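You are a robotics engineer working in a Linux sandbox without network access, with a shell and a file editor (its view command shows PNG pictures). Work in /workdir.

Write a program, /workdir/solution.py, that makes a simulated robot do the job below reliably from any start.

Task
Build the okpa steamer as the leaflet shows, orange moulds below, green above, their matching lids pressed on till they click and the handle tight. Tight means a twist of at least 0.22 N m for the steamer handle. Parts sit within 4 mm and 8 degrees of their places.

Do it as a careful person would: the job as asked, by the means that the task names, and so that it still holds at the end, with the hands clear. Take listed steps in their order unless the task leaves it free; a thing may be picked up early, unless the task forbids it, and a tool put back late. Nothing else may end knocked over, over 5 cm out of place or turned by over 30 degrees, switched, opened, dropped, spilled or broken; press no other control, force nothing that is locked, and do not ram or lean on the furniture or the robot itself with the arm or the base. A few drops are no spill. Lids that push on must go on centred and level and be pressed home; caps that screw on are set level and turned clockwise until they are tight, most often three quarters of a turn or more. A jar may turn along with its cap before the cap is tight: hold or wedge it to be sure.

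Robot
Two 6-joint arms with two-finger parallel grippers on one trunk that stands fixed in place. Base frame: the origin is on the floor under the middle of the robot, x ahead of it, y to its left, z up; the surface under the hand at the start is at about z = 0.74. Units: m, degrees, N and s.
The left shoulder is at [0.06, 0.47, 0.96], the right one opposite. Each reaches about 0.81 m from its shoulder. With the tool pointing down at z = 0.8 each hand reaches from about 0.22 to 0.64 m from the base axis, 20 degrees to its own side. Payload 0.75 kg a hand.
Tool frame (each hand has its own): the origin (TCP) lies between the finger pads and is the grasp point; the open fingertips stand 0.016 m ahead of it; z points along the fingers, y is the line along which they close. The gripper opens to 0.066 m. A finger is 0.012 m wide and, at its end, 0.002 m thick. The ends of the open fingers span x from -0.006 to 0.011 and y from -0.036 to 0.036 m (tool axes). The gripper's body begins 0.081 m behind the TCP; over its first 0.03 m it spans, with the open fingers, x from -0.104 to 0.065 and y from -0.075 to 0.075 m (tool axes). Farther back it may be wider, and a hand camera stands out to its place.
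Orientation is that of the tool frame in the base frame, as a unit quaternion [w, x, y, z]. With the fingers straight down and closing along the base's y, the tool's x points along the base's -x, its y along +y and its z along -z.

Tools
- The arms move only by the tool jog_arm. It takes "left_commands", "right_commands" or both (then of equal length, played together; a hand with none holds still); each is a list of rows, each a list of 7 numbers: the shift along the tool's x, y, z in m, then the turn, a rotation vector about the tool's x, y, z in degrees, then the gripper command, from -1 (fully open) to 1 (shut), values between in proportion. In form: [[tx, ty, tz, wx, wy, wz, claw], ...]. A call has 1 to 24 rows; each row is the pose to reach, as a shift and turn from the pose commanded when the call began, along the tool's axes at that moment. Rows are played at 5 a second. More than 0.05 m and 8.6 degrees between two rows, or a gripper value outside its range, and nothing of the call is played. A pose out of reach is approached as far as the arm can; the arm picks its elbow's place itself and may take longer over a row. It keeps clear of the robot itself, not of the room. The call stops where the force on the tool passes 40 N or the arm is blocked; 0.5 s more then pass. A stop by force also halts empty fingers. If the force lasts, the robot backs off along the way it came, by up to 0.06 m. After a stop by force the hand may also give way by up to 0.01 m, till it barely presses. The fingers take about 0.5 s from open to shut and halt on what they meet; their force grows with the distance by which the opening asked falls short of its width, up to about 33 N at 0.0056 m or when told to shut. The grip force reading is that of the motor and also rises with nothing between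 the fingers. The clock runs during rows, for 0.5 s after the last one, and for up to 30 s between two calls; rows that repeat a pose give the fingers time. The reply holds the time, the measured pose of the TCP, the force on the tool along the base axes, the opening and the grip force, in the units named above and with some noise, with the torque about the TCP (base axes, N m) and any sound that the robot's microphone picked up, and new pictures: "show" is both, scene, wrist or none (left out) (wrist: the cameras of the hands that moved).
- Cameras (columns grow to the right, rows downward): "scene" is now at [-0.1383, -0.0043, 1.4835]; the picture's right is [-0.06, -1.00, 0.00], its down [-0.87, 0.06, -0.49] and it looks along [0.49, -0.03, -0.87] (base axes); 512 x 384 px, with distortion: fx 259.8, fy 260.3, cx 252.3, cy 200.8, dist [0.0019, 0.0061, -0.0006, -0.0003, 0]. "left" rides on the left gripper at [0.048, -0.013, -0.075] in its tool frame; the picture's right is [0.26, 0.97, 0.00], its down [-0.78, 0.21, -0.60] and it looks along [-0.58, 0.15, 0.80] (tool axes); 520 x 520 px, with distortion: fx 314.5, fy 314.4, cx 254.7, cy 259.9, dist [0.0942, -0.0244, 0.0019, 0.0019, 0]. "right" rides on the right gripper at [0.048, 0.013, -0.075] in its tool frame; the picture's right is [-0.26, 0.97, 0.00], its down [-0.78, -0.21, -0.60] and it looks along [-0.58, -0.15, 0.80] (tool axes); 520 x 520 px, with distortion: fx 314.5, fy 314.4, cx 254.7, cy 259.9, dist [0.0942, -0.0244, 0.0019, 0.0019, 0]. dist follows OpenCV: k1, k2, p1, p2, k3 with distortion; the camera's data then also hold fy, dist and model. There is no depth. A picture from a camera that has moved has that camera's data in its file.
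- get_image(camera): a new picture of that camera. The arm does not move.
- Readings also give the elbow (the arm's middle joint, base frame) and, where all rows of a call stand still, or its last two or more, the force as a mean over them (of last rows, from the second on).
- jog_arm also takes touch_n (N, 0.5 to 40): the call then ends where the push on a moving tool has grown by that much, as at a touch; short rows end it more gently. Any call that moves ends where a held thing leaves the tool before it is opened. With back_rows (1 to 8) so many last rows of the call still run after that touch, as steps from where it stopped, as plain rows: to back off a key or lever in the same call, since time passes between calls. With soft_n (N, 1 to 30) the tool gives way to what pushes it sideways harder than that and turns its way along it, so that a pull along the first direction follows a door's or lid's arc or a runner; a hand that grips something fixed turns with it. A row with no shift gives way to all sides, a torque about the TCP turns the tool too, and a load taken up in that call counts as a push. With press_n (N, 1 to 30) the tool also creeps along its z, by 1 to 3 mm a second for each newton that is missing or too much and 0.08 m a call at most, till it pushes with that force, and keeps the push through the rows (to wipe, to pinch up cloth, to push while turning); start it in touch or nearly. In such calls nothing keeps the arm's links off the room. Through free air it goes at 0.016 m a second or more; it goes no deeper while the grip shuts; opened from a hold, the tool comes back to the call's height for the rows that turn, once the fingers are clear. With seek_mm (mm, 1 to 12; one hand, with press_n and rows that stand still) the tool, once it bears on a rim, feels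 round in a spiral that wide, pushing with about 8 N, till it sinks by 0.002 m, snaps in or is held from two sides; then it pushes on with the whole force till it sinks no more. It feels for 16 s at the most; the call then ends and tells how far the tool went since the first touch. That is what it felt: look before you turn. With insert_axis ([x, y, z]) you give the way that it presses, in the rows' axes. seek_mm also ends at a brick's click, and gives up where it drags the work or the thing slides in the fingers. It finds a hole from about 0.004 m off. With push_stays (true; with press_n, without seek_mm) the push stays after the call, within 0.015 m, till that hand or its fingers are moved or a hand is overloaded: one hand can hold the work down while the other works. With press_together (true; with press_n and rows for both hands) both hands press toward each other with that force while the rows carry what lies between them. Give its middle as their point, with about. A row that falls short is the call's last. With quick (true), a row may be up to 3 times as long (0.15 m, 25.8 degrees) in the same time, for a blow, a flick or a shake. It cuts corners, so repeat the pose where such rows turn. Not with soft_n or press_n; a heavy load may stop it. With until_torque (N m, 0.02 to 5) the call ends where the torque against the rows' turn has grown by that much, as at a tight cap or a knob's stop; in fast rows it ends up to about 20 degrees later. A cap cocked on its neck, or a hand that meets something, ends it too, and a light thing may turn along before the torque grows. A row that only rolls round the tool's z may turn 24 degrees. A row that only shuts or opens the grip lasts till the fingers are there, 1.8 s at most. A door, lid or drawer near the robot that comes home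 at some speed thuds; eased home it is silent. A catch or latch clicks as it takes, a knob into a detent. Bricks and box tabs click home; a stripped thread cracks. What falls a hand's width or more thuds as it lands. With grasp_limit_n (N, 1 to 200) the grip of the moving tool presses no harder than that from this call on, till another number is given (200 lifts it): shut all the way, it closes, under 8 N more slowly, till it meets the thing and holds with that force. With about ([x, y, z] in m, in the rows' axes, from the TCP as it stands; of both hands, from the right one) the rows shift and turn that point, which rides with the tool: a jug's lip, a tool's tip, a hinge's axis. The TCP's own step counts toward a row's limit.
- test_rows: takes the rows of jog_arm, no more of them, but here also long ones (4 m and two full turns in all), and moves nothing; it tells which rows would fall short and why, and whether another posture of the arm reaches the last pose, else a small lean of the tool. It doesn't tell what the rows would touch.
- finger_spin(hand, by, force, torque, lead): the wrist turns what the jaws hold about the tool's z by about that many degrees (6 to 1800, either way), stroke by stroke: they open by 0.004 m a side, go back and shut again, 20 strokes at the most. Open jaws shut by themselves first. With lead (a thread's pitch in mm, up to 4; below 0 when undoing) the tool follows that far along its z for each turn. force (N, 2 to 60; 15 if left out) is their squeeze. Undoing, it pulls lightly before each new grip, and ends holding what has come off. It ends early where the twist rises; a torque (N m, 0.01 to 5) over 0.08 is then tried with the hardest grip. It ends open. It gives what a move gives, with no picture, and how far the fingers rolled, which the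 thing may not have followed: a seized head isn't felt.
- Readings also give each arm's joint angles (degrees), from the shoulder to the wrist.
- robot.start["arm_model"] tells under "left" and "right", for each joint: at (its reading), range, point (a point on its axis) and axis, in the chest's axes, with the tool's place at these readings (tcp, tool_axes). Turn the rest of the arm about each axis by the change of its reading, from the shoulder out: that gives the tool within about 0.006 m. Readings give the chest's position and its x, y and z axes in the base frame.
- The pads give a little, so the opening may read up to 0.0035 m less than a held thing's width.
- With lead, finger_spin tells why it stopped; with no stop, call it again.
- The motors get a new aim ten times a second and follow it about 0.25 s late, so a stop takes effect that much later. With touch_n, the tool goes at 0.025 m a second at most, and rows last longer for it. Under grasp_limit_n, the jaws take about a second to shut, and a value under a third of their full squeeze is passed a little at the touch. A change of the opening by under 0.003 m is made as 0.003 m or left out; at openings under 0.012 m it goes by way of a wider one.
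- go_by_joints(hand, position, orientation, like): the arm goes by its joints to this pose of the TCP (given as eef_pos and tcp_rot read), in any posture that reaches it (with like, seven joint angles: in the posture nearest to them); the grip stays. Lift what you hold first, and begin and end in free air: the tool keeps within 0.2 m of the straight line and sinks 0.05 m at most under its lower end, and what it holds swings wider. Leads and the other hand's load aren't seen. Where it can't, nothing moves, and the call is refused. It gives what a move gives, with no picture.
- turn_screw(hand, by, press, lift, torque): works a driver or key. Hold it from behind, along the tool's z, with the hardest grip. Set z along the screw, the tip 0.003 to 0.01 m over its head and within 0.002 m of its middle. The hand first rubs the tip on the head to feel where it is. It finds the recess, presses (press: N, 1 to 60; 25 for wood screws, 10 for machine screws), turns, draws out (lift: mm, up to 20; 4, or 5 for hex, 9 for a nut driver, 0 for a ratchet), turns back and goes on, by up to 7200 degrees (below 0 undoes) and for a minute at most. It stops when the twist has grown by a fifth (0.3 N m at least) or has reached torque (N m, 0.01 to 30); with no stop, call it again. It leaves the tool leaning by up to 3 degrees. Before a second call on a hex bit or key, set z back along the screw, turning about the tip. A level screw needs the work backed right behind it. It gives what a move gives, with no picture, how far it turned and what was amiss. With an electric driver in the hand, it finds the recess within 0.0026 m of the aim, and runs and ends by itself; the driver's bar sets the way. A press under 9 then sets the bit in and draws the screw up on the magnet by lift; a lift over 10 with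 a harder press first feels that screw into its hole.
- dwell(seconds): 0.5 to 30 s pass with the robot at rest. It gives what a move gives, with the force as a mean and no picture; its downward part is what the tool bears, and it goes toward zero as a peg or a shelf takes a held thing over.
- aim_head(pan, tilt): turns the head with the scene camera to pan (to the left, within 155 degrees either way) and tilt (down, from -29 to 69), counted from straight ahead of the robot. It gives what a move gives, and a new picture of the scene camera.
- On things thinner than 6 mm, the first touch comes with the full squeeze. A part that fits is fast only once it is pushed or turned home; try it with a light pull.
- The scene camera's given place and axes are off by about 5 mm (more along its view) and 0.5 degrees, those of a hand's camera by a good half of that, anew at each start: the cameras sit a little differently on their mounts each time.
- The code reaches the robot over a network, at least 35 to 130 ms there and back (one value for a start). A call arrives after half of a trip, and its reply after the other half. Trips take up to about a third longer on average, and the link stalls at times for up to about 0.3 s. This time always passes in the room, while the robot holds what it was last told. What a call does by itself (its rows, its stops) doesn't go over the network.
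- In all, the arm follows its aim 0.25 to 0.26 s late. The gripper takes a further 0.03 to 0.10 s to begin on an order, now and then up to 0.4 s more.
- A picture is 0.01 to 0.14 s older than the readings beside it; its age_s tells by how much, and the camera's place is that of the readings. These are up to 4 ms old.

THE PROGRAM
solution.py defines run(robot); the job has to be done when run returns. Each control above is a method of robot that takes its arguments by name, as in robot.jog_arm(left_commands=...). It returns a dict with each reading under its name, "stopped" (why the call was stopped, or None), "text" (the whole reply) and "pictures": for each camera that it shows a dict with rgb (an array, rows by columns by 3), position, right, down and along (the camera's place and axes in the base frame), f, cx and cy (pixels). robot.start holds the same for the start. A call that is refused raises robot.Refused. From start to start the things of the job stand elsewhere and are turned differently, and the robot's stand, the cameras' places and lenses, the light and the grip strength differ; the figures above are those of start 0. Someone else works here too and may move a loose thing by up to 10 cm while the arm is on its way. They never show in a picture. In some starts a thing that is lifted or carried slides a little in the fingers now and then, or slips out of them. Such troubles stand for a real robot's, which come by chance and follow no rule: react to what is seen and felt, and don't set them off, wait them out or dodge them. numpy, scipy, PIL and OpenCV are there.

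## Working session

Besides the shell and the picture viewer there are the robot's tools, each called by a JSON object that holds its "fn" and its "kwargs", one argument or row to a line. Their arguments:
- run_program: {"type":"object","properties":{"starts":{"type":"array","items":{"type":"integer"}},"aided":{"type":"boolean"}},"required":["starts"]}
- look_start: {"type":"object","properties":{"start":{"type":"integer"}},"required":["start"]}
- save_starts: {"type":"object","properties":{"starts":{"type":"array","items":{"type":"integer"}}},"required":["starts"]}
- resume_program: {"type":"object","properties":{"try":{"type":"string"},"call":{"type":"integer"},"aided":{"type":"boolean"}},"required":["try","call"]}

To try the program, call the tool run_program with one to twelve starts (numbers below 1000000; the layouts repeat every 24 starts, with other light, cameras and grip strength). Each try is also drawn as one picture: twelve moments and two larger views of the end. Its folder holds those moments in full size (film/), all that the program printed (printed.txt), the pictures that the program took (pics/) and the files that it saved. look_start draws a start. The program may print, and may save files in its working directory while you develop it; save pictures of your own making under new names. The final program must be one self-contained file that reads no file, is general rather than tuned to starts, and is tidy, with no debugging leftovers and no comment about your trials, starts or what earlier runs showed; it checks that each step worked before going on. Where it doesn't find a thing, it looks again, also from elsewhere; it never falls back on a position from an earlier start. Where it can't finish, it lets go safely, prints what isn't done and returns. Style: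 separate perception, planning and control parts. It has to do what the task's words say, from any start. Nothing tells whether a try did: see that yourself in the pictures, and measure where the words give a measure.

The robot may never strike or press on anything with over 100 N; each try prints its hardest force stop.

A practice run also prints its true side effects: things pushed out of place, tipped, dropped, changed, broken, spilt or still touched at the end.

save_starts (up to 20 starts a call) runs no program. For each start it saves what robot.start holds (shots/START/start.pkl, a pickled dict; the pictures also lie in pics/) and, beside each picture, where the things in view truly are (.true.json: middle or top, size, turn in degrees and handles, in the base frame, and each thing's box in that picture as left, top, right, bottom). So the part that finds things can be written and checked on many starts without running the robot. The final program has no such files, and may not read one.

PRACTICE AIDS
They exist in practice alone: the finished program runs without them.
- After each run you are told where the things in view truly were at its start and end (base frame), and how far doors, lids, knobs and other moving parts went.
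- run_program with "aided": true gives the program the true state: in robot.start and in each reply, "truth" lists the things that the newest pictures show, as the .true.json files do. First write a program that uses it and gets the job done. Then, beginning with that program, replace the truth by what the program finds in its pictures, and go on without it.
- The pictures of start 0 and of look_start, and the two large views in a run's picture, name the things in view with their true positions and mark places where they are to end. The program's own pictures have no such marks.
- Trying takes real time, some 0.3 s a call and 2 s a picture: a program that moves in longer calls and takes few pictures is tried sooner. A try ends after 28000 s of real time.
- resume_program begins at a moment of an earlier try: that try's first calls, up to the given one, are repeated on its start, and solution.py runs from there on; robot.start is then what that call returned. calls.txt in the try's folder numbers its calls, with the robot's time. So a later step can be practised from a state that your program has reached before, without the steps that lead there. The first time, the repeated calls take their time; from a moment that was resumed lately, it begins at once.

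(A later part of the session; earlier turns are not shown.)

```bash
cd /workdir; cat src/30_world.py
```

```text
def resting_poses(shape, fallen=False):
    """How a shape may rest about the origin of a level top: as it was laid out, or else after a fall."""
    def lying(height, slope, count):
        return [pose(rot_z(2 * np.pi * k / count), UP * height) @ pose(rot_y(np.pi / 2 - slope * DEG))
                @ pose(p=-shape.middle) for k in range(count)]

    if shape is HANDLE:
        return [pose()] if fallen else lying(0.0157, 7.3, 14)
    if not fallen:
        return [pose(rot_z(k * 15 * DEG)) for k in range(8 if shape is TIER else 1)]
    if shape is SPACER:
        return lying(shape.radius, 0, 14)
    if shape is MOULD:
        return lying(0.028, 0, 10) + [pose(rot_y(np.pi), UP * shape.height)]
    return lying(0.015, -55, 8) if shape is LID else []


def dropped(shape, T):
    """How a part that is let go on its edge comes to rest."""
    if tilt_of(T) > 45 * DEG:
        return T
    return pose(rot_between(T[:3, 2], UP) @ T[:3, :3], np.r_[T[:2, 3], lowest(shape, T)])


def scan(view, camera, kind, rests, others=(), level=TABLE + BOARD / 2):
    """All the places at a level where this kind of part seems to rest: (score, pose), best first."""
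    shape, tint, _ = KINDS[kind]
    back, spacing, found = inverse(camera), 0.07, []
    faint = 0.12 + np.median(view.tints[tint]) if tint else 0
    for x in np.arange(0.28, 0.8, spacing):
        for y in np.arange(-0.70, 0.71, spacing):
            middle = carry(back, np.array([x, y, level + 0.015]))
            u, reach = view.project(middle), int(0.62 * spacing * view.focal[0] / norm(middle))
            column, row = np.maximum(u - reach, 0).astype(int)
            window = np.s_[row:max(int(u[1]) + reach, 0), column:max(int(u[0]) + reach, 0)]
            tinted = view.free[window] > 0
            if tint:
                tinted &= view.tints[tint][window] > faint
            if not 0.05 < middle[2] or reach > 90 or reach < 26 * (shape.size < 0.03) or not tinted.any():
                continue
            tries = [(*view.slide(shape, tint, back @ pose(p=(x, y, level)) @ rest, reach), rest) for rest in rests]
            score, T, rest = max(tries, key=lambda t: t[0])
            sight = carry(camera @ T, shape.middle) - camera[:3, 3]
            offset = carry(rest, shape.middle)
            place = camera[:3, 3] + sight * (level + offset[2] - camera[2, 3]) / sight[2] - offset
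            if score > 0.12 and TABLE_EDGE < place[0] + offset[0] < 0.8:
                found.append((score, pose(p=place) @ rest))
    best, rated = [], []
    for _, T in sorted(found, key=lambda f: -f[0]):
        if len(best) < 10 and all(gap(shape, T, shape, other) > shape.radius for other in best):
            best.append(T)
    for T in best:
        score, slid = view.slide(shape, tint, back @ T, 4)
        fit = view.fit(shape, tint, slid, turned(resting_doubt(shape, T), back[:3, :3]), (4, 3, 2, 2), others)
        if fit and fit.share > 0.6:
            rated.append(((score + fit.quality) / 2, camera @ fit.T))
    return sorted(rated, key=lambda f: -f[0])


def gap(shape, T, other, place):
    """The level distance between the middles of two parts."""
    return norm((carry(T, shape.middle) - carry(place, other.middle))[:2])


def resting_doubt(shape, T):
    """How sure the pose of a part is that has only just been spotted on the table."""
    if shape is FOOT:
        return spread((0.012, 0.012, 0.002), (0.15 * DEG, 0.15 * DEG, 1 * DEG))
    if shape is TIER:
        return spread((0.012, 0.012, 0.003), (1.5 * DEG, 1.5 * DEG, 6 * DEG))
    if shape is SPACER and tilt_of(T) < 45 * DEG:
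        return spread((0.012, 0.012, 0.005), 2 * DEG)
    return spread((0.012, 0.012, 0.005), 11 * DEG)


class Part:
    """A part of the steamer.  Its local pose is in the base frame, or in the tool's frame while it is held."""

    def __init__(self, kind, index):
        self.kind, self.index = kind, index
        self.shape, self.tint, _ = KINDS[kind]
        self.local = self.holder = self.bearer = self.lid = None
        self.confirmed = self.built = False

    @property
    def known(self):
        return self.local is not None

    @property
    def T(self):
        return self.holder.now @ self.local if self.holder else self.local

    @property
    def middle(self):
        return carry(self.T, self.shape.middle)


class Mounting:
    """How an arm differs from its readings: joint offsets, the seat of its base, the seat of its camera."""

    def __init__(self, side, index):
        self.side, self.index = side, index
        self.offsets, self.base, self.camera = np.zeros(6), pose(p=SHOULDER[side]), CAMERA_MOUNT[side]
        self.frame = pose()
        self.q, self.width = np.zeros(6), FULL_OPENING

    def read(self, reply):
        self.q, self.width = read_joints(self.side, reply), reply[self.side + "_grip_width"]

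    @property
    def now(self):
        return self.tool(self.q)

    def correct(self, change):
        self.offsets = self.offsets + change[:6]
        self.base = nudge(self.base, change[6:9], change[9:12])
        self.camera = nudge(self.camera, change[12:15], change[15:])
        self.frame = self.base @ pose(p=-SHOULDER[self.side])

    def tool(self, q):
        return self.frame @ forward(self.side, q + self.offsets)[0]

    def joints(self, T):
        """The readings at which the tool truly is at T; None where the arm cannot go."""
        q = backward(self.side, inverse(self.frame) @ T)
        if q is not None:
            q = q - self.offsets
            if np.all(q > JOINT_LOW) and np.all(q < JOINT_HIGH):
                return q
        return None

    def sensitivity(self, q, point):
        """How a point that rides with the camera moves with each of the eighteen errors."""
        tool = self.tool(q)
        eye = (tool @ self.camera)[:3, 3]
        return np.hstack([jacobian(self.side, q + self.offsets, point), lever(point - self.base[:3, 3]),
                          lever(point - eye) @ np.kron(np.eye(2), tool[:3, :3])])


class World:
    """The poses of the parts and the errors of both arms, kept together in one Kalman filter."""

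    FIRST_DOUBT = np.r_[np.array([1.2, 0.7, 0.7, 2.5, 2.5, 2.5]) * DEG, [3 * MM] * 3, [0.4 * DEG] * 3,
                        [0.4 * MM] * 3, [0.15 * DEG] * 3]
    GRIP_DOUBT = spread(np.array([2.5, 0.7, 2.5]) * MM, np.array([1.5, 5, 1.5]) * DEG)
    GOOD_FIT = 0.55

    def __init__(self):
        self.mountings = {side: Mounting(side, np.arange(18) + 18 * k) for k, side in enumerate(SIDES)}
        kinds = [kind for kind, (_, _, count) in KINDS.items() for _ in range(count)]
        self.parts = [Part(kind, np.arange(6) + 36 + 6 * k) for k, kind in enumerate(kinds)]
        self.foot = self.parts[0]
        self.P = np.diag(np.r_[self.FIRST_DOUBT, self.FIRST_DOUBT, np.ones(6 * len(kinds))] ** 2)

    def read(self, reply):
        for mounting in self.mountings.values():
            mounting.read(reply)

    def known(self):
        return [part for part in self.parts if part.known]

    def lying_about(self):
        return [part for part in self.known() if not part.holder]

    def built(self):
        return [part for part in self.parts if part.built]

    def loose(self):
        return [part for part in self.lying_about() if not part.built]

    def foreseen(self, part):
        """The world as it will be at this part's turn: the steamer grown, and the earlier parts gone."""
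        later, steamer, order = copy.copy(self), copy.copy(self.foot), list(KINDS).index
        steamer.shape = FULL_STEAMER if order(part.kind) > order("spacer") else HALF_STEAMER
        later.parts = [steamer] + [other for other in self.parts if other.built or other.shape is TIER
                                   or order(other.kind) >= order(part.kind)]
        return later

    def moulds_in(self, tier):
        return [part for part in self.built() if part.shape is MOULD and part.bearer is tier]

    def twist(self, parts):
        """How far round the post these parts stand from the orange moulds, on average."""
        def phase(some):
            x, y, _ = np.array([part.middle - self.foot.middle for part in some]).T
            return np.exp(3j * np.arctan2(y, x)).sum()

        return np.angle(phase(parts) / phase([part for part in self.built() if part.tint == "orange"])) / 3

    def missing(self, kind):
        return [part for part in self.parts if part.kind == kind and not part.known]

    def put(self, part, local, doubt):
        """Start a part's estimate afresh."""
        part.local = local
        self.P[part.index, :] = self.P[:, part.index] = 0
        self.P[np.ix_(part.index, part.index)] = doubt

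    def forget(self, part):
        part.local, part.holder, part.confirmed, part.built = None, None, False, False

    def loosen(self, parts, doubt):
        """Allow for a movement of these parts as one body, about the origin of the first."""
        G = np.zeros((len(self.P), 6))
        for part in parts:
            G[part.index] = lever(part.local[:3, 3] - parts[0].local[:3, 3])
        self.P += G @ doubt @ G.T

    def unsettle(self):
        """Allow for what a touch does to the steamer: it shifts, its tiers rock and its moulds slide."""
        leeway = {FOOT: spread(np.array([1, 1, 0]) * MM, np.array([0, 0, 1]) * DEG),
                  TIER: spread(0.15 * MM, np.array([0.7, 0.7, 1.2]) * DEG), MOULD: spread(0.5 * MM, 0.4 * DEG)}
        for part in self.built():
            if part.shape in leeway:
                self.loosen(self.with_load(part), leeway[part.shape])

    def with_load(self, part):
        return [part] + [above for other in self.built() if other.bearer is part for above in self.with_load(other)]

    def build_in(self, part, bearer, T, play):
        """A part has gone into its seat at T, which ties it to its bearer."""
        H = self.dependence(part) - lever(T[:3, 3] - bearer.T[:3, 3]) @ self.dependence(bearer)
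        noise = spread(np.array([play, play, MM]), np.array([1.5, 1.5, 60]) * DEG)
        self.update(part, H, difference(spun_like(part.shape, T, part.T), part.T), noise)
        part.built, part.bearer = True, bearer
        if part.shape is LID:
            bearer.lid = part
        if part.lid:
            self.forget(part.lid)
            self.put(part.lid, raised(part.T, MOULD.height - PLUG), spread(3 * MM, 3 * DEG))
            part.lid.confirmed = True
            self.build_in(part.lid, part, part.lid.T, play)

    def take(self, part, mounting, height):
        """The jaws have shut on a part at this height on its axis, and have centred it between them.

        They also set it straight, but a part that was far askew may have followed only part of the way.
        """
        grip = inverse(mounting.now) @ part.T
        held = carry(grip, UP * height) * [1, 0, 1]
        askew = np.sign(grip[1, 2]) * max(abs(grip[1, 2]) - 4 * DEG, 0) / 2
        R = rot_between(grip[:3, 2], unit(unit(grip[:3, 2] * [1, 0, 1]) + [0, askew, 0])) @ grip[:3, :3]
        turns = np.array([np.r_[0, 0, 0, R[:, 2]] * 3 * DEG, np.r_[0, 0, 0, np.cross(R[:, 2], [0, askew, 0])]])
        G = lever(-R[:, 2] * height)
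        self.put(part, pose(R, held - R[:, 2] * height), G @ (self.GRIP_DOUBT + turns.T @ turns) @ G.T)
        part.holder = mounting

    def let_go(self, part):
        F = np.eye(len(self.P))
        F[part.index] = self.dependence(part)
        self.P = F @ self.P @ F.T
        part.local, part.holder = part.T, None

    def dependence(self, part):
        """How a part's pose in the base frame moves with the filter's state."""
        H = np.zeros((6, len(self.P)))
        H[:, part.index] = np.eye(6)
        if part.holder:
            H[:, part.index] = np.kron(np.eye(2), part.holder.now[:3, :3])
            H[:, part.holder.index[:12]] = part.holder.sensitivity(part.holder.q, part.T[:3, 3])[:, :12]
        return H

    def update(self, part, H, miss, noise):
        """Take in a measurement.  A part that is only a guess so far changes nothing but itself."""
        gain = np.linalg.solve(H @ self.P @ H.T + noise, H @ self.P).T
        if not part.confirmed:
            gain *= np.isin(np.arange(len(gain)), part.index)[:, None]
        change, kept = gain @ miss, np.eye(len(gain)) - gain @ H
        self.P = kept @ self.P @ kept.T + gain @ noise @ gain.T
        for mounting in self.mountings.values():
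            mounting.correct(change[mounting.index])
        for other in self.known():
            other.local = nudge(other.local, *change[other.index].reshape(2, 3))

    def in_the_way(self, camera, part=None):
        back = inverse(camera)
        return [(other.shape, back @ other.T, bool(part and part.tint and part.tint == other.tint))
                for other in self.known() if other is not part]

    def observe(self, shot, parts):
        """Fit these parts in a hand camera's picture.  Tells of each that should show how well it did, or 0."""
        index = shot.mounting.index
        self.P[index, index] += (0.015 * self.FIRST_DOUBT) ** 2
        shown = {part: self.observe_part(shot, part) for part in parts}
        return {part: seen for part, seen in shown.items() if seen is not None}

    def observe_part(self, shot, part):
        """Only a clear fit from close by may show a loose part far from where it is expected."""
        camera, shape = shot.camera, part.shape
        expected = inverse(camera) @ part.T
        middle = carry(expected, shape.middle)
        if norm(middle) > 0.55 or np.abs(middle[:2]).max() > 0.85 * middle[2] + shape.size:
            return None
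        others = self.in_the_way(camera, part)
        *_, outward, share = shot.outline(shape, expected, others)
        if share < (0.2 if part.confirmed else 0.45) or len(outward) < 15:
            return None
        H = self.dependence(part)
        H[:, shot.mounting.index] -= shot.mounting.sensitivity(shot.q, part.T[:3, 3])
        doubt = H @ self.P @ H.T
        may_jump = part.confirmed and not part.built and norm(middle) < 0.26 and share > 0.4
        options = [(0, None, None, 0, 0)]
        for more in (0, resting_doubt(shape, part.T) + spread(0, 4 * DEG))[:1 + may_jump]:
            if max(option[0] for option in options) < 0.72:
                for fit in shot.locate(shape, part.tint, expected, turned(doubt + more, camera[:3, :3].T), others):
                    miss, noise = fit.measurement(shape, camera, part.T)
                    surprise = miss @ np.linalg.solve(doubt + noise, miss)
                    needed = self.GOOD_FIT + (surprise > 30) * (0.1 if may_jump else 1)
                    note('cand',part.kind,fit.quality,fit.share,share,miss,surprise)
                    if fit.quality > needed and fit.share > 0.6 * share:
                        merit = fit.quality * min(fit.share / share, 1) ** 0.2 - 0.003 * min(surprise, 30)
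                        options.append((merit, miss, noise, surprise, fit.quality))
        _, miss, noise, surprise, quality = max(options, key=lambda option: option[0])
        if miss is None:
            return 0 if share > 0.5 else None
        note('fit',shot.mounting.side,part.index[0],part.kind,bool(part.holder),quality,share,miss,surprise)
        if surprise > 30:
            self.loosen([part], spread(2 * norm(miss[:3]), 2 * norm(miss[3:])))
        self.update(part, H, miss, noise)
        return quality

    def is_free(self, shape, T):
        return all(gap(shape, T, other.shape, other.T) > 0.75 * (shape.radius + other.shape.radius)
                   for other in self.lying_about())

    def spot(self, picture, kinds):
        """Search the scene camera's picture for large parts whose place is not known."""
        view, camera = View(picture), stated_camera(picture)
        for kind in filter(self.missing, kinds):
            shape = KINDS[kind][0]
            for score, T in scan(view, camera, kind, resting_poses(shape)):
                if score > 0.55 and self.missing(kind) and self.is_free(shape, T):
                    part = self.missing(kind)[0]
                    self.put(part, T, resting_doubt(shape, T))
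                    part.confirmed = True

    def finds(self, shots, kind, rests):
        """Where a kind of part seems to be: clear finds at once, and the doubtful ones last, best first."""
        doubtful = []
        for shot in shots if rests else ():
            for score, T in scan(shot, shot.camera, kind, rests, self.in_the_way(shot.camera)):
                if score > 0.65:
                    yield T, shot
                elif score > 0.45:
                    doubtful.append((score, T, shot))
        yield from (find[1:] for find in sorted(doubtful, key=lambda find: -find[0]))

    def search(self, shots, kinds):
        """Search pictures of the hands' cameras for missing parts: as they were laid out, and then fallen.

        Gives the finds that were not borne out but deserve a closer look, best first: (kind, point).
        """
        leads = []
        for fallen, kind in itertools.product((False, True), kinds):
            shape, tried = KINDS[kind][0], []
            for T, shot in self.finds(shots, kind, resting_poses(shape, fallen)) if self.missing(kind) else ():
                if self.is_free(shape, T) and sum(gap(shape, T, shape, other) < 0.015 for other in tried) < 2:
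                    tried.append(T)
                    support = self.try_out(self.missing(kind)[0], T, sorted(shots, key=lambda other: other is not shot))
                    if not self.missing(kind):
                        break
                    if support and all(norm(carry(T, shape.middle) - point) > 0.05 for _, _, point in leads):
                        leads.append((support, kind, carry(T, shape.middle)))
        return [lead[1:] for lead in sorted(leads, key=lambda lead: -lead[0]) if self.missing(lead[1])]

    def try_out(self, part, T, shots):
        """Take a find for true if the pictures agree on it, and it stays at its height.  Gives its best fit."""
        level, margin = lowest(part.shape, T), 0.15 if part.tint in ("orange", "green") else 0.42
        for _ in range(2):
            self.put(part, T, resting_doubt(part.shape, T))
            votes, good = {}, []
            for shot in shots:
                if len(votes) <= 2 * len(good) + 1:
                    votes.update((shot, quality) for quality in self.observe(shot, [part]).values())
                    good = list(filter(None, votes.values()))
            rests = min(level, TABLE) - 0.012 < lowest(part.shape, part.T) < max(level, TABLE + BOARD) + 0.01
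            agreed = len(good) >= 0.6 * len(votes) and sum(good) > self.GOOD_FIT * len(good) + margin
            note('try',part.kind,part.T,list(votes.values()),rests)
            part.confirmed = agreed and rests and part.middle[0] > TABLE_EDGE + 0.01
            if part.confirmed or not good:
                break
            T, shots = part.T, sorted(shots, key=lambda shot: -votes.get(shot, 0))
        if not part.confirmed:
            self.forget(part)
        return max(good, default=0)

    def follow_steamer(self, shots):
        """Search pictures for the steamer's top tier, or its bare foot, and move all its parts along."""
        steamer = self.built()
        top = max((part for part in steamer if part.shape in (FOOT, TIER)), key=lambda part: part.T[2, 3])
        for shot in shots:
            for _, T in scan(shot, shot.camera, top.kind, resting_poses(top.shape), level=top.T[2, 3]):
                if gap(top.shape, T, top.shape, top.T) < 0.16:
                    before = [part.local for part in steamer]
                    shift = pose(rot_z(yaw_of(spun_like(top.shape, T, top.T))), np.r_[T[:2, 3], top.T[2, 3]])
                    shift = shift @ inverse(pose(rot_z(yaw_of(top.T)), top.T[:3, 3]))
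                    for part in steamer:
                        part.local = shift @ part.local
                    self.loosen(steamer, spread((0.008, 0.008, 0), (0, 0, 4 * DEG)))
                    votes = [vote for other in shots for vote in self.observe(other, steamer).values()]
                    if np.count_nonzero(votes) >= max(2, 0.6 * len(votes)):
                        return True
                    for part, local in zip(steamer, before):
                        part.local = local
        return False


class Shot(View):
    """A picture that a hand's camera has just taken, with the hands blanked out."""

    def __init__(self, world, side, picture):
        super().__init__(picture)
        self.mounting = world.mountings[side]
        self.q, self.shown = self.mounting.q, {}
        for hand in world.mountings.values():
            for corners in finger_blocks(hand.width) if hand.side == side else hand_blocks(hand.side, hand.width):
                self.hide(carry(inverse(self.camera) @ hand.now, corners))

    @property
    def camera(self):
        return self.mounting.tool(self.q) @ self.mounting.camera


def stated_camera(picture):
    U, _, V = np.linalg.svd(np.column_stack([picture["right"], picture["down"], picture["along"]]))
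    return pose(U @ V, picture["position"])



class Tabletop(View):
    """The scene camera's picture, asked where the table is bare and flat."""

    def __init__(self, picture):
        super().__init__(picture)
        self.back = inverse(stated_camera(picture))
        gx, gy = gradients(cv2.GaussianBlur(np.log(self.rgb + 14), (0, 0), 1.0))
        self.steps = np.sqrt((gx * gx + gy * gy).sum(axis=2))

    def bare(self, point, radius):
        patch = point + surface_points(np.array([[0, 0], [radius + 0.015, 0]]), 0.004)
        return np.percentile(sample(self.steps, self.project(carry(self.back, patch))[None]), 97) < 0.04
```

```bash
cd /workdir; cat src/40_planning.py src/50_transfer.py
```

```text
# ======================================================================================================
# Planning
# ======================================================================================================

class Room:
    """Tells how near a hand, and what it holds, comes to the table, the parts and the other hand."""

    FACES = np.array([[0, 1, 2], [4, 5, 6], [0, 1, 4], [1, 2, 5], [2, 3, 6], [3, 0, 7]])
    BETWEEN_HANDS = 0.025

    def __init__(self, world, side, opening, without=(), load=None, floor=TABLE + BOARD, other_hand=()):
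        things = np.vstack([carry(part.T, part.shape.surface) for part in world.lying_about() if part not in without]
                           + [np.zeros((1, 3))])
        corners = np.array(hand_blocks(opposite(side), FULL_OPENING))
        hand = np.unique(((corners[:, None] + corners[:, :, None]) / 2).reshape(-1, 3), axis=0)
        self.points = np.vstack([things] + [carry(T, hand) for T in other_hand])
        self.margins = np.where(np.arange(len(self.points)) < len(things), 0, self.BETWEEN_HANDS)
        blocks = np.array(hand_blocks(side, opening))
        a, b, c = blocks[:, self.FACES].transpose(2, 0, 1, 3)
        normals = unit(np.cross(b - a, c - a))
        normals *= np.sign((normals * (a - blocks.mean(axis=1, keepdims=True))).sum(axis=2, keepdims=True))
        self.normals, self.levels = normals.reshape(-1, 3), (normals * a).sum(axis=2).ravel()
        self.corners, self.load = blocks.reshape(-1, 3), load
        self.floors = np.where(self.corners[:, 2] > 0, floor, TABLE + BOARD)

    def clearance(self, T):
        nearest = min((carry(T, self.corners)[:, 2] - self.floors).min(), 0.05)
        local = carry(inverse(T), self.points)
        close = (np.abs(local - [-0.02, 0, -0.105]) - [0.125, 0.115, 0.16]).max(axis=1) < self.margins
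        if close.any():
            outside = (local[close] @ self.normals.T - self.levels).reshape(close.sum(), -1, len(self.FACES))
            nearest = min(nearest, (outside.max(axis=2).min(axis=1) - self.margins[close]).min())
        if self.load:
            shape, grip = self.load.shape, self.load.local
            x, y, z = (carry(inverse(grip), local) - shape.middle).T
            outside = np.maximum(np.hypot(x, y) - shape.radius, np.abs(z) - shape.height / 2) - self.margins
            nearest = min(nearest, outside.min(), lowest(shape, T @ grip) - TABLE - BOARD)
        return nearest


def backed(T, distance):
    """T drawn back between the jaws: along the fingers, or more steeply where these lie flat."""
    steeper = max(np.arctan2(-T[2, 0], -T[2, 2]) - 35 * DEG, 0)
    return T @ pose(p=-distance * rot_y(steeper)[:, 2])


def joint_path(start, end, share=1.0):
    """Steps in joint space that suit the arm's speed and the limits on a row."""
    turn = np.abs(end - start)
    count = int(max(turn.max() / (4.6 * DEG), turn[:3].sum() / (3.6 * DEG), turn.sum() / (9 * DEG)) / share) + 1
    return list(np.linspace(start, end, count + 1)[1:])


def straight_path(mounting, start, end, step):
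    d = difference(end, start)
    count = int(max(norm(d[:3]) / step, norm(d[3:]) / (300 * DEG * step), 0)) + 1
    path = [mounting.joints(blend(start, end, (k + 1) / count)) for k in range(count)]
    return None if any(q is None for q in path) else path


def route(mounting, room, start, end):
    """The lowest way between two postures that keeps clear, else the clearest: (clearance lacking, legs)."""
    ends = [mounting.tool(q) for q in (start, end)]
    slack = [room.clearance(T) - 3 * MM for T in ends]

    def over(q, T, height):
        inward = unit((SHOULDER[mounting.side] - T[:3, 3]) * [1, 1, 0])
        lifted = (mounting.joints(nudge(T, UP * max(height - T[2, 3], 0) + inward * pull))
                  for pull in (0, 0.02, 0.05, 0.1))
        return next((found for found in lifted if found is not None), q)

    def shortfall(q):
        T = mounting.tool(q)
        wanted = min(0.022, *(s + 0.15 * norm((T - end)[:3, 3]) for s, end in zip(slack, ends)))
        return wanted - room.clearance(T)

    options = []
    for height in TABLE + np.array([0, 0.09, 0.12, 0.15, 0.18, 0.21, 0.24, 0.28, 0.33]):
        stops = [start, over(start, ends[0], height), over(end, ends[1], height), end]
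        legs = [(a, b) for a, b in zip(stops, stops[1:]) if np.abs(a - b).max() > 1e-6] or [(start, end)]
        worst = max(shortfall(q) for a, b in legs for q in joint_path(a, b, 0.5))
        options.append((worst, [joint_path(a, b) for a, b in legs]))
        if worst <= 0:
            break
    return min(options, key=lambda option: option[0])


def strain(q):
    """How awkward a posture is: stretched out, with a straight wrist, or twisted."""
    if q is None:
        return np.inf
    q = q / DEG
    return ((max(q[1] - 64, 0) / 4) ** 2 + (max(60 - q[2], 0) / 20) ** 2 + (max(22 - q[4], 0) / 10) ** 2
            + (q[3] / 90) ** 2 + (q[5] / 150) ** 2 + (max(q[2] - 138, 0) / 8) ** 2
            + (max(q[4] - 110, 0) / 8) ** 2)


def viewpoint(mounting, room, point, distance, yaw, lean):
    """A posture from which the hand's camera sees the point just below the fingertips."""
    sight = mounting.camera[:3, :3] @ unit(np.array([0, -0.3, 1]))
    options = []
    for turn, tip, farther in itertools.product(np.arange(-60, 61, 15) * DEG, np.arange(-30, 31, 10) * DEG,
                                                (0, 0.04, 0.08, 0.13)):
        R = leaning(yaw + turn, lean + tip)
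        T = pose(R, point - R @ (mounting.camera[:3, 3] + sight * (distance + farther)))
        q = mounting.joints(T)
        options.append((0.3 * strain(q) + (turn / 0.5) ** 2 + (tip / 0.35) ** 2 + 8 * farther, T, q))
    for cost, T, q in sorted(options, key=lambda option: option[0]):
        if q is not None and room.clearance(T) > 0.03:
            return q
    return None


def bearing(side, point):
    """The yaw from an arm's shoulder to a point."""
    x, y, _ = point - SHOULDER[side]
    return np.arctan2(y, x)



# ---- Grips and transfers -----------------------------------------------------------------------------

class Hold:
    """Where on its axis a shape is gripped, its width there, and how the hand may slant from the axis.

    A slant is a lean in the plane between the jaws, and a roll out of it.  The rough slants serve only
    to get hold of a part that lies awkwardly, and to put it down again.
    """

    LEANS = (0, 15, 25, 35, 40, 45, 50, 55, 60, 70, 80, 90, 135, -25, -45, -60, -90)

    def __init__(self, height, width, weight, lean, rough_lean, roll):
        self.height, self.width, self.weight = height * MM, width * MM, weight
        slants = [(angle, 0) for angle in self.LEANS if abs(angle) <= lean]
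        rough = itertools.product(np.arange(30, rough_lean + 1, 4), np.arange(-roll, roll + 1, 10))
        self.slants, self.rough = np.array(slants) * DEG, np.array(slants + list(rough)) * DEG
        self.opening = min(self.width + 0.022, FULL_OPENING)
        self.release = min(self.width + 0.014, FULL_OPENING)

    def fits(self, width):
        return -0.005 < width - self.width < 0.003

    def tool(self, spin, lean, roll=0):
        R = rot_z(spin) @ rot([roll, 0, 0]) @ leaning(0, lean)
        return pose(R, UP * self.height - R @ PAD)


HOLDS = {TIER: Hold(16, 26, 1.5, 55, 54, 0), MOULD: Hold(37, 54.1, 0.3, 135, 70, 0),
         LID: Hold(19.8, 17.5, 0.1, 50, 74, 10), SPACER: Hold(37, 22, 0.4, 90, 90, 10),
         HANDLE: Hold(57.5, 35, 0.4, 90, 90, 20)}
SPINS = np.arange(24) * 15 * DEG
RELAY_COST = 5.0  # a part goes by way of the table where the direct way costs this much more


class Seat:
    """Where a part belongs: over a point of the part that bears it, or on the table.

    The part is lined up within the play, goes straight down from the entry height, and is pressed home
    by the pushes, each on top of the last.
    """

    def __init__(self, bearer, offset, entry, play, pushes, like=None):
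        self.bearer, self.offset, self.entry, self.play, self.pushes = bearer, offset, entry, play, pushes
        self.like = like

    @property
    def T(self):
        if self.bearer is None:
            return self.offset
        R = rot_between(UP, self.bearer.T[:3, 2]) @ rot_z(yaw_of(self.like.T if self.like else self.offset))
        return pose(R, (self.bearer.T @ self.offset)[:3, 3])


def levelled(shape, T):
    """The pose of a lying part, spun about its axis so that its y is level."""
    if tilt_of(T) < 45 * DEG or tilt_of(T) > 135 * DEG:
        return T
    return T @ pose(rot_z(np.arctan2(T[2, 1], T[2, 0])))


def stance_cost(mounting, room, T, lift):
    """How ill a pose of the tool suits gripping or releasing, with the ways up and back from it."""
    if T[2, 2] > -0.3 or abs(T[2, 1]) > 0.5 or mounting.joints(T) is None:
        return np.inf
    ways = (T, backed(T, 0.06), raised(T, lift))
    cost = max(strain(mounting.joints(way)) for way in ways)
    if cost > 8:
        return np.inf
    clear = min(room.clearance(way) for way in ways + (backed(T, 0.025), raised(T, lift / 2)))
    return cost + (max(0.009 - clear, 0) / 0.004) ** 2 if clear > -0.002 else np.inf


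def stances(world, side, part, T, slants, opening, lift):
    """The cost of holding a part at T, for each slant and spin of the hand."""
    hold, T = HOLDS[part.shape], levelled(part.shape, T)
    room = Room(world, side, opening, [part], floor=min(lowest(part.shape, T), TABLE + BOARD))
    return np.array([[stance_cost(world.mountings[side], room, T @ hold.tool(spin, *slant), lift) for spin in SPINS]
                     for slant in slants]) + slants ** 2 @ [[0.3], [20]]


def pick_stances(world, side, part, T):
    return stances(world, side, part, T, HOLDS[part.shape].slants, HOLDS[part.shape].opening, 0.04)


def put_stances(world, side, part, seat):
    return stances(world, side, part, seat.T, HOLDS[part.shape].slants, HOLDS[part.shape].release, seat.entry + 0.02)


def rough_stances(world, side, part):
    return stances(world, side, part, part.T, HOLDS[part.shape].rough, HOLDS[part.shape].opening, 0.04)


def linked(shape, picks, puts):
    """The cost of each grip for a carry: the hand may spin between as far as the part looks the same."""
    period = 8 if len(shape.holes) else 1
    return picks + np.tile(puts.reshape(len(puts), -1, period).min(axis=1), len(SPINS) // period)


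def plan_grip(world, side, part, seat):
    """The best pose of the tool, in the part's frame, for taking it to a seat, or with no seat just for
    getting hold of it.  None if there is none."""
    hold = HOLDS[part.shape]
    if seat:
        costs = linked(part.shape, pick_stances(world, side, part, part.T), put_stances(world, side, part, seat))
    else:
        costs = rough_stances(world, side, part)
    i, j = np.unravel_index(costs.argmin(), costs.shape)
    if np.isinf(costs[i, j]):
        return None
    return inverse(part.T) @ levelled(part.shape, part.T) @ hold.tool(SPINS[j], *hold.rough[i])


def plan_reach(world, part):
    """The arm that best gets hold of a part in any way: (cost, side)."""
    return min((rough_stances(world, side, part).min(), side) for side in SIDES)


def plan_spin(world, part, seat):
    """How a held part is best spun about its axis in its seat: (cost, spin)."""
    room = Room(world, part.holder.side, HOLDS[part.shape].release, floor=TABLE)
    tools = {spin: seat.T @ pose(rot_z(spin)) @ inverse(part.local)
             for spin in np.arange(0, 360, 120 if len(part.shape.holes) else 5) * DEG}
    return min((stance_cost(part.holder, room, T, seat.entry + 0.02), spin) for spin, T in tools.items())


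def plan_next(world, parts, seats):
    """Match parts to seats.  Gives the part to go first, its seat, the arm to take it there, and what that
    costs more than with the part lying well.  A part that lies astray on the steamer goes before the others."""
    parts = [part for part in parts if norm((part.middle - world.foot.middle)[:2]) < FOOT.radius] or parts
    picks = {(part, side): pick_stances(world, side, part, part.T) for part in parts for side in SIDES}
    puts = {(seat, side): put_stances(world, side, parts[0], seat) for seat in seats for side in SIDES}
    best = {(part, seat): min((linked(part.shape, picks[part, side], puts[seat, side]).min(), side) for side in SIDES)
            for part in parts for seat in seats}
    count = min(len(parts), len(seats))
    matches = [list(zip(some, order)) for some in itertools.combinations(parts, count)
               for order in itertools.permutations(seats, count)]
    match = min(matches, key=lambda pairs: sum(min(best[pair][0], RELAY_COST + 5) for pair in pairs))
    part, seat = min(match, key=lambda pair: best[pair][0])
    cost, side = best[part, seat]
    return part, seat, side, cost - min(20, *(puts[seat, side].min() for side in SIDES))


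def shut_in(world, part):
    """Whether the growing steamer is going to keep the hands from a part."""
    later = world.foreseen(part)
    return (all(pick_stances(later, side, part, part.T).min() > 4 for side in SIDES)
            and plan_reach(later, part)[0] > plan_reach(world, part)[0] + 3)


def blocker(world, part):
    """A loose part that keeps the hands from this one and can be taken away; else None."""
    for other in world.loose():
        cleared = copy.copy(world)
        cleared.parts = [rest for rest in world.parts if rest is not other]
        if (other is not part and norm(other.middle - part.middle) < 0.22
                and np.isfinite(plan_reach(cleared, part)[0] + plan_reach(world, other)[0])):
            return other
    return None


def free_spots(world, part, bare):
    """Free places on the table, well within the reach of both arms: (cost, point), the best first."""
    shape, spots, chosen = part.shape, [], []
    others = np.vstack([carry(other.T, other.shape.surface) for other in world.lying_about() if other is not part])
    for x, y in itertools.product(np.arange(TABLE_EDGE + shape.size, 0.63 - shape.size, 0.02),
                                  np.arange(-0.5, 0.51, 0.02)):
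        spot = np.array([x, y, TABLE])
        free = np.hypot(*(others - spot).T[:2]).min() - shape.size
        if free > 0.006:
            far = max(norm((spot - SHOULDER[side])[:2]) for side in SIDES)
            spots.append((5 * far + 10 * max(0.04 - free, 0) + 2 * (not bare(spot, shape.size)), spot))
    for cost, spot in sorted(spots, key=lambda option: option[0]):
        if all(norm(spot - other) > 0.06 for _, other in chosen):
            chosen.append((cost, spot))
    return chosen


def plan_stop(world, part, seat, bare):
    """Where a held part is best put on the table, to go on to a seat later; None if nowhere.

    A lid or a mould that is held at a flat slant may be set down on its edge, and then drops flat.
    """
    shape, later, best = part.shape, world.foreseen(part), (np.inf, None)
    puts = {side: put_stances(world, side, part, seat) for side in SIDES}
    for cost, spot in free_spots(world, part, bare)[:12]:
        across = rot_z(bearing(part.holder.side, spot))[:, 1]
        for rest in resting_poses(shape) + resting_poses(shape, fallen=True) * (shape in (MOULD, SPACER)):
            stops = []
            for tip in np.array([0, 8, 16, 24] if shape in (LID, MOULD) and rest[2, 2] == 1 else [0]) * DEG:
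                T = pose(rot(tip * across), spot) @ rest
                stop = Seat(None, raised(T, TABLE - lowest(shape, T)), 0.012, 5 * MM, [1])
                stops.append((cost + 8 * tip + plan_spin(world, part, stop)[0], stop))
            total, stop = min(stops, key=lambda option: option[0])
            if total < best[0]:
                total += min(20, *(linked(shape, pick_stances(later, side, part, pose(p=spot) @ rest),
                                          puts[side]).min() for side in SIDES))
                best = min(best, (total, stop), key=lambda option: option[0])
    return best[1]


def hole_seats(world, tier):
    """The holes of a tier that are still empty."""
    seats = [Seat(tier, pose(p=(x, y, PLATE - BEAD)), BEAD, 1.5 * MM, [2]) for x, y in TIER.holes]
    return [seat for seat in seats if all(gap(MOULD, seat.T, MOULD, mould.T) > 0.03 for mould in world.moulds_in(tier))]


def way_up(world, part):
    """How far a part has to go straight up to be free; from the post, that is over its tip."""
    threaded = part.shape is not FOOT and gap(part.shape, part.T, FOOT, world.foot.T) < 0.008
    return max(0.035, (TABLE + FOOT.height + 0.01 - part.T[2, 3]) * threaded)


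def plan_tier_yaw(world, mould):
    """The yaw of the tiers at which the arms, and above all the one near this mould, get at the holes best."""
    near = min(SIDES, key=lambda side: norm(mould.middle - SHOULDER[side]))

    def cost(angle):
        seat = Seat(world.foot, pose(p=rot_z(angle - yaw_of(world.foot.T)) @ [HOLE_CIRCLE, 0, 0.012]), BEAD, 0, [])
        return min(min(put_stances(world, side, mould, seat).min() + 2 * (side != near) for side in SIDES), 30)

    yaws = np.arange(0, 120, 20) * DEG
    return yaws[np.argmin([sum(cost(yaw + k * 120 * DEG) for k in range(3)) for yaw in yaws])]


def plan_stroke(world, side, handle):
    """The longest clockwise stroke that a hand can give the handle: (cost, lean, first spin, last spin)."""
    hold, mounting = HOLDS[HANDLE], world.mountings[side]
    room = Room(world, side, hold.release, [handle])
    spins = bearing(side, handle.middle) + np.arange(90, -91, -5) * DEG
    options = [(np.inf, 0, 0, 0)]
    for lean in np.arange(0, 66, 5) * DEG:
        tools = [pose(p=handle.T[:3, 3]) @ hold.tool(spin, lean) for spin in spins]
        fine = [stance_cost(mounting, room, T, 0.01) < 2 for T in tools]
        for good, group in itertools.groupby(range(len(spins)), fine.__getitem__):
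            group = list(group)
            if good and len(group) > 4:
                options.append((1 / (spins[group[0]] - spins[group[-1]]) + lean, lean, *spins[[group[0], group[-1]]]))
    return min(options)


def tier_seat(foot, yaw=0.0, like=None):
    height = COLLAR + (TIER.height + SPACER.height) * (like is not None)
    return Seat(foot, pose(rot_z(yaw), UP * height), FOOT.height - height, 0.8 * MM, [2], like)


def spacer_seat(foot):
    height = COLLAR + TIER.height
    return Seat(foot, pose(p=UP * height), FOOT.height - height, 0.8 * MM, [2])


def handle_seat(foot):
    """Where the handle rests before it is turned: on the start of the thread."""
    height = COLLAR + 2 * TIER.height + SPACER.height + THREAD
    return Seat(foot, pose(p=UP * height), FOOT.height - height, 0.5 * MM, [4])


def lid_seat(mould):
    return Seat(mould, pose(p=UP * (MOULD.height - PLUG)), PLUG, 1.2 * MM, [8, 8, 3])
```

```bash
cd /workdir; cat src/60_control.py src/80_job.py
```

```text
# ======================================================================================================
# Control
# ======================================================================================================

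class Setback(Exception):
    """A step did not work out, and has to be looked at and tried again."""


class BadGrip(Setback):
    """A part cannot be put in its seat the way it is held."""


class NoClick(BadGrip):
    """A lid has been pressed on in vain."""


class SteamerMoved(Setback):
    """The steamer does not show where it should."""


class Servo:
    """How far the soft joints of an arm rest from their aims, through sag, friction and loads."""

    STIFFNESS = np.array([100, 240, 230, 52, 120, 10.0])

    def __init__(self, side):
        self.side = side

    def give(self, q, force):
        """How far the joints give way while the pads exert this force."""
        return jacobian(self.side, q, carry(forward(self.side, q)[0], PAD))[:3].T @ force / self.STIFFNESS

    def slack(self, q):
        """The sag of each joint, and the half width of the band in which friction holds it."""
        T, axes, _ = forward(self.side, q)
        fore = np.sin(q[1] + q[2])
        both = fore + np.sin(q[1] + UPPER_BEND)
        along, across = np.cross(T[:3, 2], -UP) @ axes.T, np.cross(T[:3, 0], -UP) @ axes.T
        sag = np.array([0, 0.75 * both, 0.53 * fore, 0, 0, -0.55 * across[5]]) + along * [0, 0.19, 0.06, 0.57, 0.41, 0]
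        return sag * DEG, np.array([0.28, max(0.52 * both - 0.09, 0.15), 0.41 + 0.1 * fore, 0.14, 0.14, 0.35]) * DEG

    def aim(self, q, heading=0, weight=0):
        """The aim at which the joints come to q, moving the way of heading and bearing a weight."""
        sag, band = self.slack(q)
        return q - sag + heading * band + self.give(q, UP * weight)


class Arm:
    """One arm with its gripper."""

    STILL = np.array([0.05, 0.07, 0.08, 0.2, 0.15, 0.4]) * DEG

    def __init__(self, robot, world, side):
        self.robot, self.world, self.side = robot, world, side
        self.mounting, self.servo = world.mountings[side], Servo(side)
        self.other = world.mountings[opposite(side)]
        self.heading, self.trim, self.opening = np.zeros(6), np.zeros(6), FULL_OPENING
        self.aimed, self.aim_known = self.servo.aim(self.q), False
        self.reply, self.clicked = None, False

    @property
    def q(self):
        return self.mounting.q

    @property
    def tool(self):
        return self.mounting.now

    @property
    def part(self):
        return next((part for part in self.world.parts if part.holder is self.mounting), None)

    @property
    def claw(self):
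        return float(np.clip(1 - 2 * self.opening / FULL_OPENING, -1, 1))

    def room(self, other_hand=()):
        return Room(self.world, self.side, max(self.mounting.width, self.opening), load=self.part,
                    other_hand=[self.other.now, *other_hand])

    def swing(self, q):
        """Let the robot take the arm to a posture by itself; after that its aim is known exactly."""
        aim = self.servo.aim(q)
        T = forward(self.side, aim)[0]
        x, y, z, w = Rotation.from_matrix(T[:3, :3]).as_quat()
        like = np.insert(aim * JOINT_SIGNS[self.side] / DEG, 2, 0)
        self.world.read(self.robot.go_by_joints(hand=self.side, position=T[:3, 3].tolist(),
                                                orientation=[w, x, y, z], like=like.tolist()))
        self.aimed, self.aim_known, self.heading = aim, True, np.zeros(6)

    def within_rows(self, start, end):
        """Aims up to the end that are at most a row apart."""
        d = difference(forward(self.side, end)[0], forward(self.side, start)[0])
        if norm(d[:3]) < 0.047 and norm(d[3:]) < 8 * DEG:
            return [end]
        return self.within_rows(start, (start + end) / 2) + self.within_rows((start + end) / 2, end)

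    def send(self, aims, **options):
        """Play aims as rows.  Tells whether all of them were played."""
        steps = [step for a, b in zip([self.aimed] + aims, aims) for step in self.within_rows(a, b)]
        while steps:
            back, rows = inverse(forward(self.side, self.aimed)[0]), []
            for aim in steps[:24]:
                T = back @ forward(self.side, aim)[0]
                turn = rotvec(T[:3, :3]) / DEG
                if rows and norm(turn - rows[-1][3:6]) > 8.5:
                    break
                rows.append([*T[:3, 3].tolist(), *turn.tolist(), self.claw])
            reply = self.robot.jog_arm(**{self.side + "_commands": rows}, **options, show="none")
            self.world.read(reply)
            self.aimed, steps = steps[len(rows) - 1], steps[len(rows):]
            self.reply = reply
            self.clicked |= any(sound in reply["text"] for sound in ("click", "snap"))
            if reply["stopped"] or "out of reach" in reply["text"]:
                say('STOPPED',self.side,extra(reply))
                self.aimed, self.aim_known = self.servo.aim(self.q), False
                return False
        return True

    def follow(self, legs, rest=0, press=0, **options):
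        """Move along legs of joint angles, ahead of sag and friction, and pressing down with a force."""
        aims, before = [], self.q
        weight = (HOLDS[self.part.shape].weight if self.part else 0) - press
        for leg in legs:
            moving = np.abs(np.array(leg) - before).max(axis=0) > self.STILL
            self.heading = self.heading * moving
            for k, q in enumerate(leg):
                step = q - before
                turns = moving & (np.abs(step) > 0.005 * DEG) & (np.sign(step) != self.heading)
                self.heading = np.where(turns, np.sign(step), self.heading)
                if k == 0 and turns[:3].any():
                    aims.append(self.servo.aim(before, 0.7 * self.heading, weight) + self.trim)
                aims.append(self.servo.aim(q, self.heading, weight) + self.trim)
                before = q
        if not self.send(aims + aims[-1:] * rest, **options):
            raise Setback("the arm was stopped")
        return before - self.q

    def route(self, q):
        if q is None:
            raise Setback("the hand cannot reach where it should go")
        return route(self.mounting, self.room(), self.q, q)

    def travel(self, q):
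        """Go through free air.  An arm that ends far from where it should has lost track of its aim."""
        self.trim = np.zeros(6)
        if np.abs(self.follow(self.route(q)[1])).max() > 2 * DEG or not self.aim_known:
            say('resync',self.side,(self.q-q)/DEG)
            self.swing(q)

    def line(self, T, step=0.008, rest=0, press=0):
        path = straight_path(self.mounting, self.tool, T, step)
        if path is None:
            raise Setback("the hand cannot go straight to where it should")
        return self.follow([path], rest, press)

    def leave(self, T):
        """Go straight up or back to T; as far as the reach calls for it, the way bends toward the shoulder."""
        inward = unit((SHOULDER[self.side] - T[:3, 3]) * [1, 1, 0])
        ends = (nudge(T, inward * pull) for pull in (0, 0.005, 0.01, 0.02, 0.035))
        self.line(next((end for end in ends if straight_path(self.mounting, self.tool, end, 0.008)), T))

    def settle(self, T, across, upright=1.5 * MM, point=PAD, tries=5):
        """Correct the joints till a point of the tool is where it would be at T."""
        for _ in range(tries):
            off = carry(T, point) - carry(self.tool, point)
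            if norm(off[:2]) < across and abs(off[2]) < upright and norm(difference(T, self.tool)[3:]) < DEG:
                return
            self.trim = self.trim + np.clip(0.3 * self.line(T, 0.004, rest=1), -0.15 * DEG, 0.15 * DEG)
            note('settle',self.side,difference(self.tool,T),self.trim.copy())  # dev

    def push(self, force):
        """Add a downward push of the pads to the present aim."""
        change = self.servo.give(self.q, -UP * force)
        if not self.send([self.aimed + change * share for share in (0.4, 0.7, 1)]):
            raise Setback("the arm was stopped")

    def relax(self):
        """Stay in place without pushing."""
        self.heading, self.trim = np.zeros(6), np.zeros(6)
        self.send(list(np.linspace(self.aimed, self.servo.aim(self.q), 4)[1:]))

    def set_opening(self, opening):
        self.opening = min(opening, FULL_OPENING)
        self.send([self.aimed] * 2)

    def withdraw(self):
        """Draw the open jaws back from a part; they open fully with the next move."""
        self.leave(backed(self.tool, 0.06))
        self.opening = FULL_OPENING


# ======================================================================================================
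# The job
# ======================================================================================================

class Unfinished(Exception):
    """The job cannot be completed."""


class Job:
    """The leaflet's steps, each tried till it has been seen to work."""

    TRIES = 7

    def __init__(self, robot):
        self.hands = Hands(robot)
        self.world, self.arms = self.hands.world, self.hands.arms
        self.failures, self.seat = (Setback, robot.Refused), None

    def prepare(self):
        """Find the parts.  Gives the lower tier's seat."""
        for side, arm in self.arms.items():
            arm.swing(posture(side, *HOME))
        self.hands.find(lambda: all(part.known for part in self.world.parts))
        say('missing',[p.kind for p in self.world.parts if not p.known])
        mould = self.loose("orange mould")[0]
        if not self.world.foot.known:
            raise Unfinished("no foot can be found")
        self.world.foot.built = True
        return tier_seat(self.world.foot, plan_tier_yaw(self.world, mould))

    def loose(self, kind):
        """The parts of a kind that are still to be built in.  If none is known, the table is searched."""
        def parts():
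            return [part for part in self.world.loose() if part.kind == kind]

        if not self.hands.find(parts):
            raise Unfinished(f"no {kind} can be found")
        return parts()

    def carrier(self):
        return next((arm for arm in self.arms.values() if arm.part), None)

    def put_down(self, arm, seat=None):
        """Put a held part on the table, where it lies well for going on to a seat."""
        bare = Tabletop(self.hands.scene()).bare
        stop = plan_stop(self.world, arm.part, seat or handle_seat(self.world.foot), bare)
        if stop is None:
            raise Setback(f"there is no place to put the {arm.part.kind} down")
        say('stop',arm.part.kind,stop.T[:3,3],'tilt %.0f'%(tilt_of(stop.T)/DEG))
        Delivery(self.hands, arm, stop).carry_out()

    def relay(self, part, seat=None):
        """Move a part to a better place on the table; or else the part that is in the way of that."""
        cost, side = plan_reach(self.world, part)
        say('relay',part.kind,part.T[:3,3],side,round(cost,1))
        if np.isfinite(cost):
            self.hands.pick(self.arms[side], part)
            self.put_down(self.arms[side], seat)
            return
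        other = blocker(self.world, part)
        if other:
            self.relay(other)
        else:
            self.hands.find_again(part)
        raise Setback(f"the {part.kind} cannot be reached")

    def make_room(self):
        """Move the parts that would be out of reach behind the growing steamer."""
        for part in self.world.loose():
            if part.shape is not TIER and shut_in(self.world, part):
                self.relay(part)

    def fetch(self, kind, seats):
        """Get a part into a hand that can take it to one of the seats, if need be by way of the table."""
        part, seat, side, extra_cost = plan_next(self.world, self.loose(kind), seats)
        say('=====',kind,side,round(extra_cost,1))
        if extra_cost > RELAY_COST:
            self.relay(part, seat)
            part, seat, side, extra_cost = plan_next(self.world, [part], seats)
            say('===== then',kind,side,round(extra_cost,1))
        self.hands.pick(self.arms[side], part, seat)
        return seat

    def place(self, kind, seats):
        """Put a part of a kind into one of the seats.  Gives that part."""
        if not self.carrier():
            self.seat = None
            self.seat = self.fetch(kind, seats)
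        delivery = Delivery(self.hands, self.carrier(), self.seat)
        delivery.carry_out()
        self.seat = None
        return delivery.part

    def recover(self, trouble):
        for arm in self.arms.values():
            self.hands.back_off(arm)
        if isinstance(trouble, SteamerMoved):
            self.hands.find_steamer()
        seat = self.seat
        if isinstance(trouble, BadGrip) or not self.carrier():
            self.seat = None
        if self.carrier() and not self.seat:
            self.put_down(self.carrier(), seat)
        if isinstance(trouble, NoClick):
            self.hands.inspect(seat.bearer.bearer)

    def persist(self, step, *arguments):
        """Carry out a step; after each setback, put things in order and try again."""
        trouble = None
        for _ in range(self.TRIES):
            try:
                if trouble:
                    self.recover(trouble)
                return step(*arguments)
            except self.failures as failure:
                say('SETBACK',repr(failure))
                trouble = failure
        raise Unfinished(trouble)

    def fill_further(self, tier, colour):
        """Add a mould to a tier, or else a lid, or else check it.  Tells whether the tier is finished."""
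        holes = hole_seats(self.world, tier)
        mouths = [lid_seat(mould) for mould in self.world.moulds_in(tier) if not mould.lid]
        if not (holes or mouths):
            return self.hands.inspect(tier)
        self.place(colour + (" mould" if holes else " lid"), holes or mouths)
        return False

    def add_tier(self, seat, colour):
        """Thread a tier onto the post, and fill it with moulds and lids."""
        self.persist(self.make_room)
        tier = self.persist(self.place, "tier", [seat])
        if not any(self.persist(self.fill_further, tier, colour) for _ in range(12)):
            raise Unfinished(f"the {colour} moulds do not stay in their holes")
        return tier

    def build(self):
        foot = self.world.foot
        lower = self.add_tier(self.persist(self.prepare), "orange")
        self.persist(self.place, "spacer", [spacer_seat(foot)])
        upper = self.add_tier(tier_seat(foot, like=lower), "green")
        self.persist(Alignment(self.hands, upper).carry_out)
        handle = self.persist(self.place, "handle", [handle_seat(foot)])
        self.persist(lambda: Tightening(self.hands, handle).carry_out())

    def clear_hands(self):
        """Put down what is held, and take both hands away from the work."""
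        for arm in self.arms.values():
            self.hands.back_off(arm)
            if arm.part:
                self.put_down(arm)
        for arm in self.arms.values():
            self.hands.go_home(arm)


def run(robot):
    job = Job(robot)
    try:
        job.build()
        print("The steamer is built and its handle is tight.")
    except Unfinished as reason:
        left = [part.kind for part in job.world.parts if not part.built]
        print(f"Stopped because {reason}.  Not built in: {', '.join(left) or 'nothing'}.  The handle is not tight.")
    try:
        job.persist(job.clear_hands)
    except Unfinished as reason:
        print(f"The hands could not be cleared: {reason}.")
```

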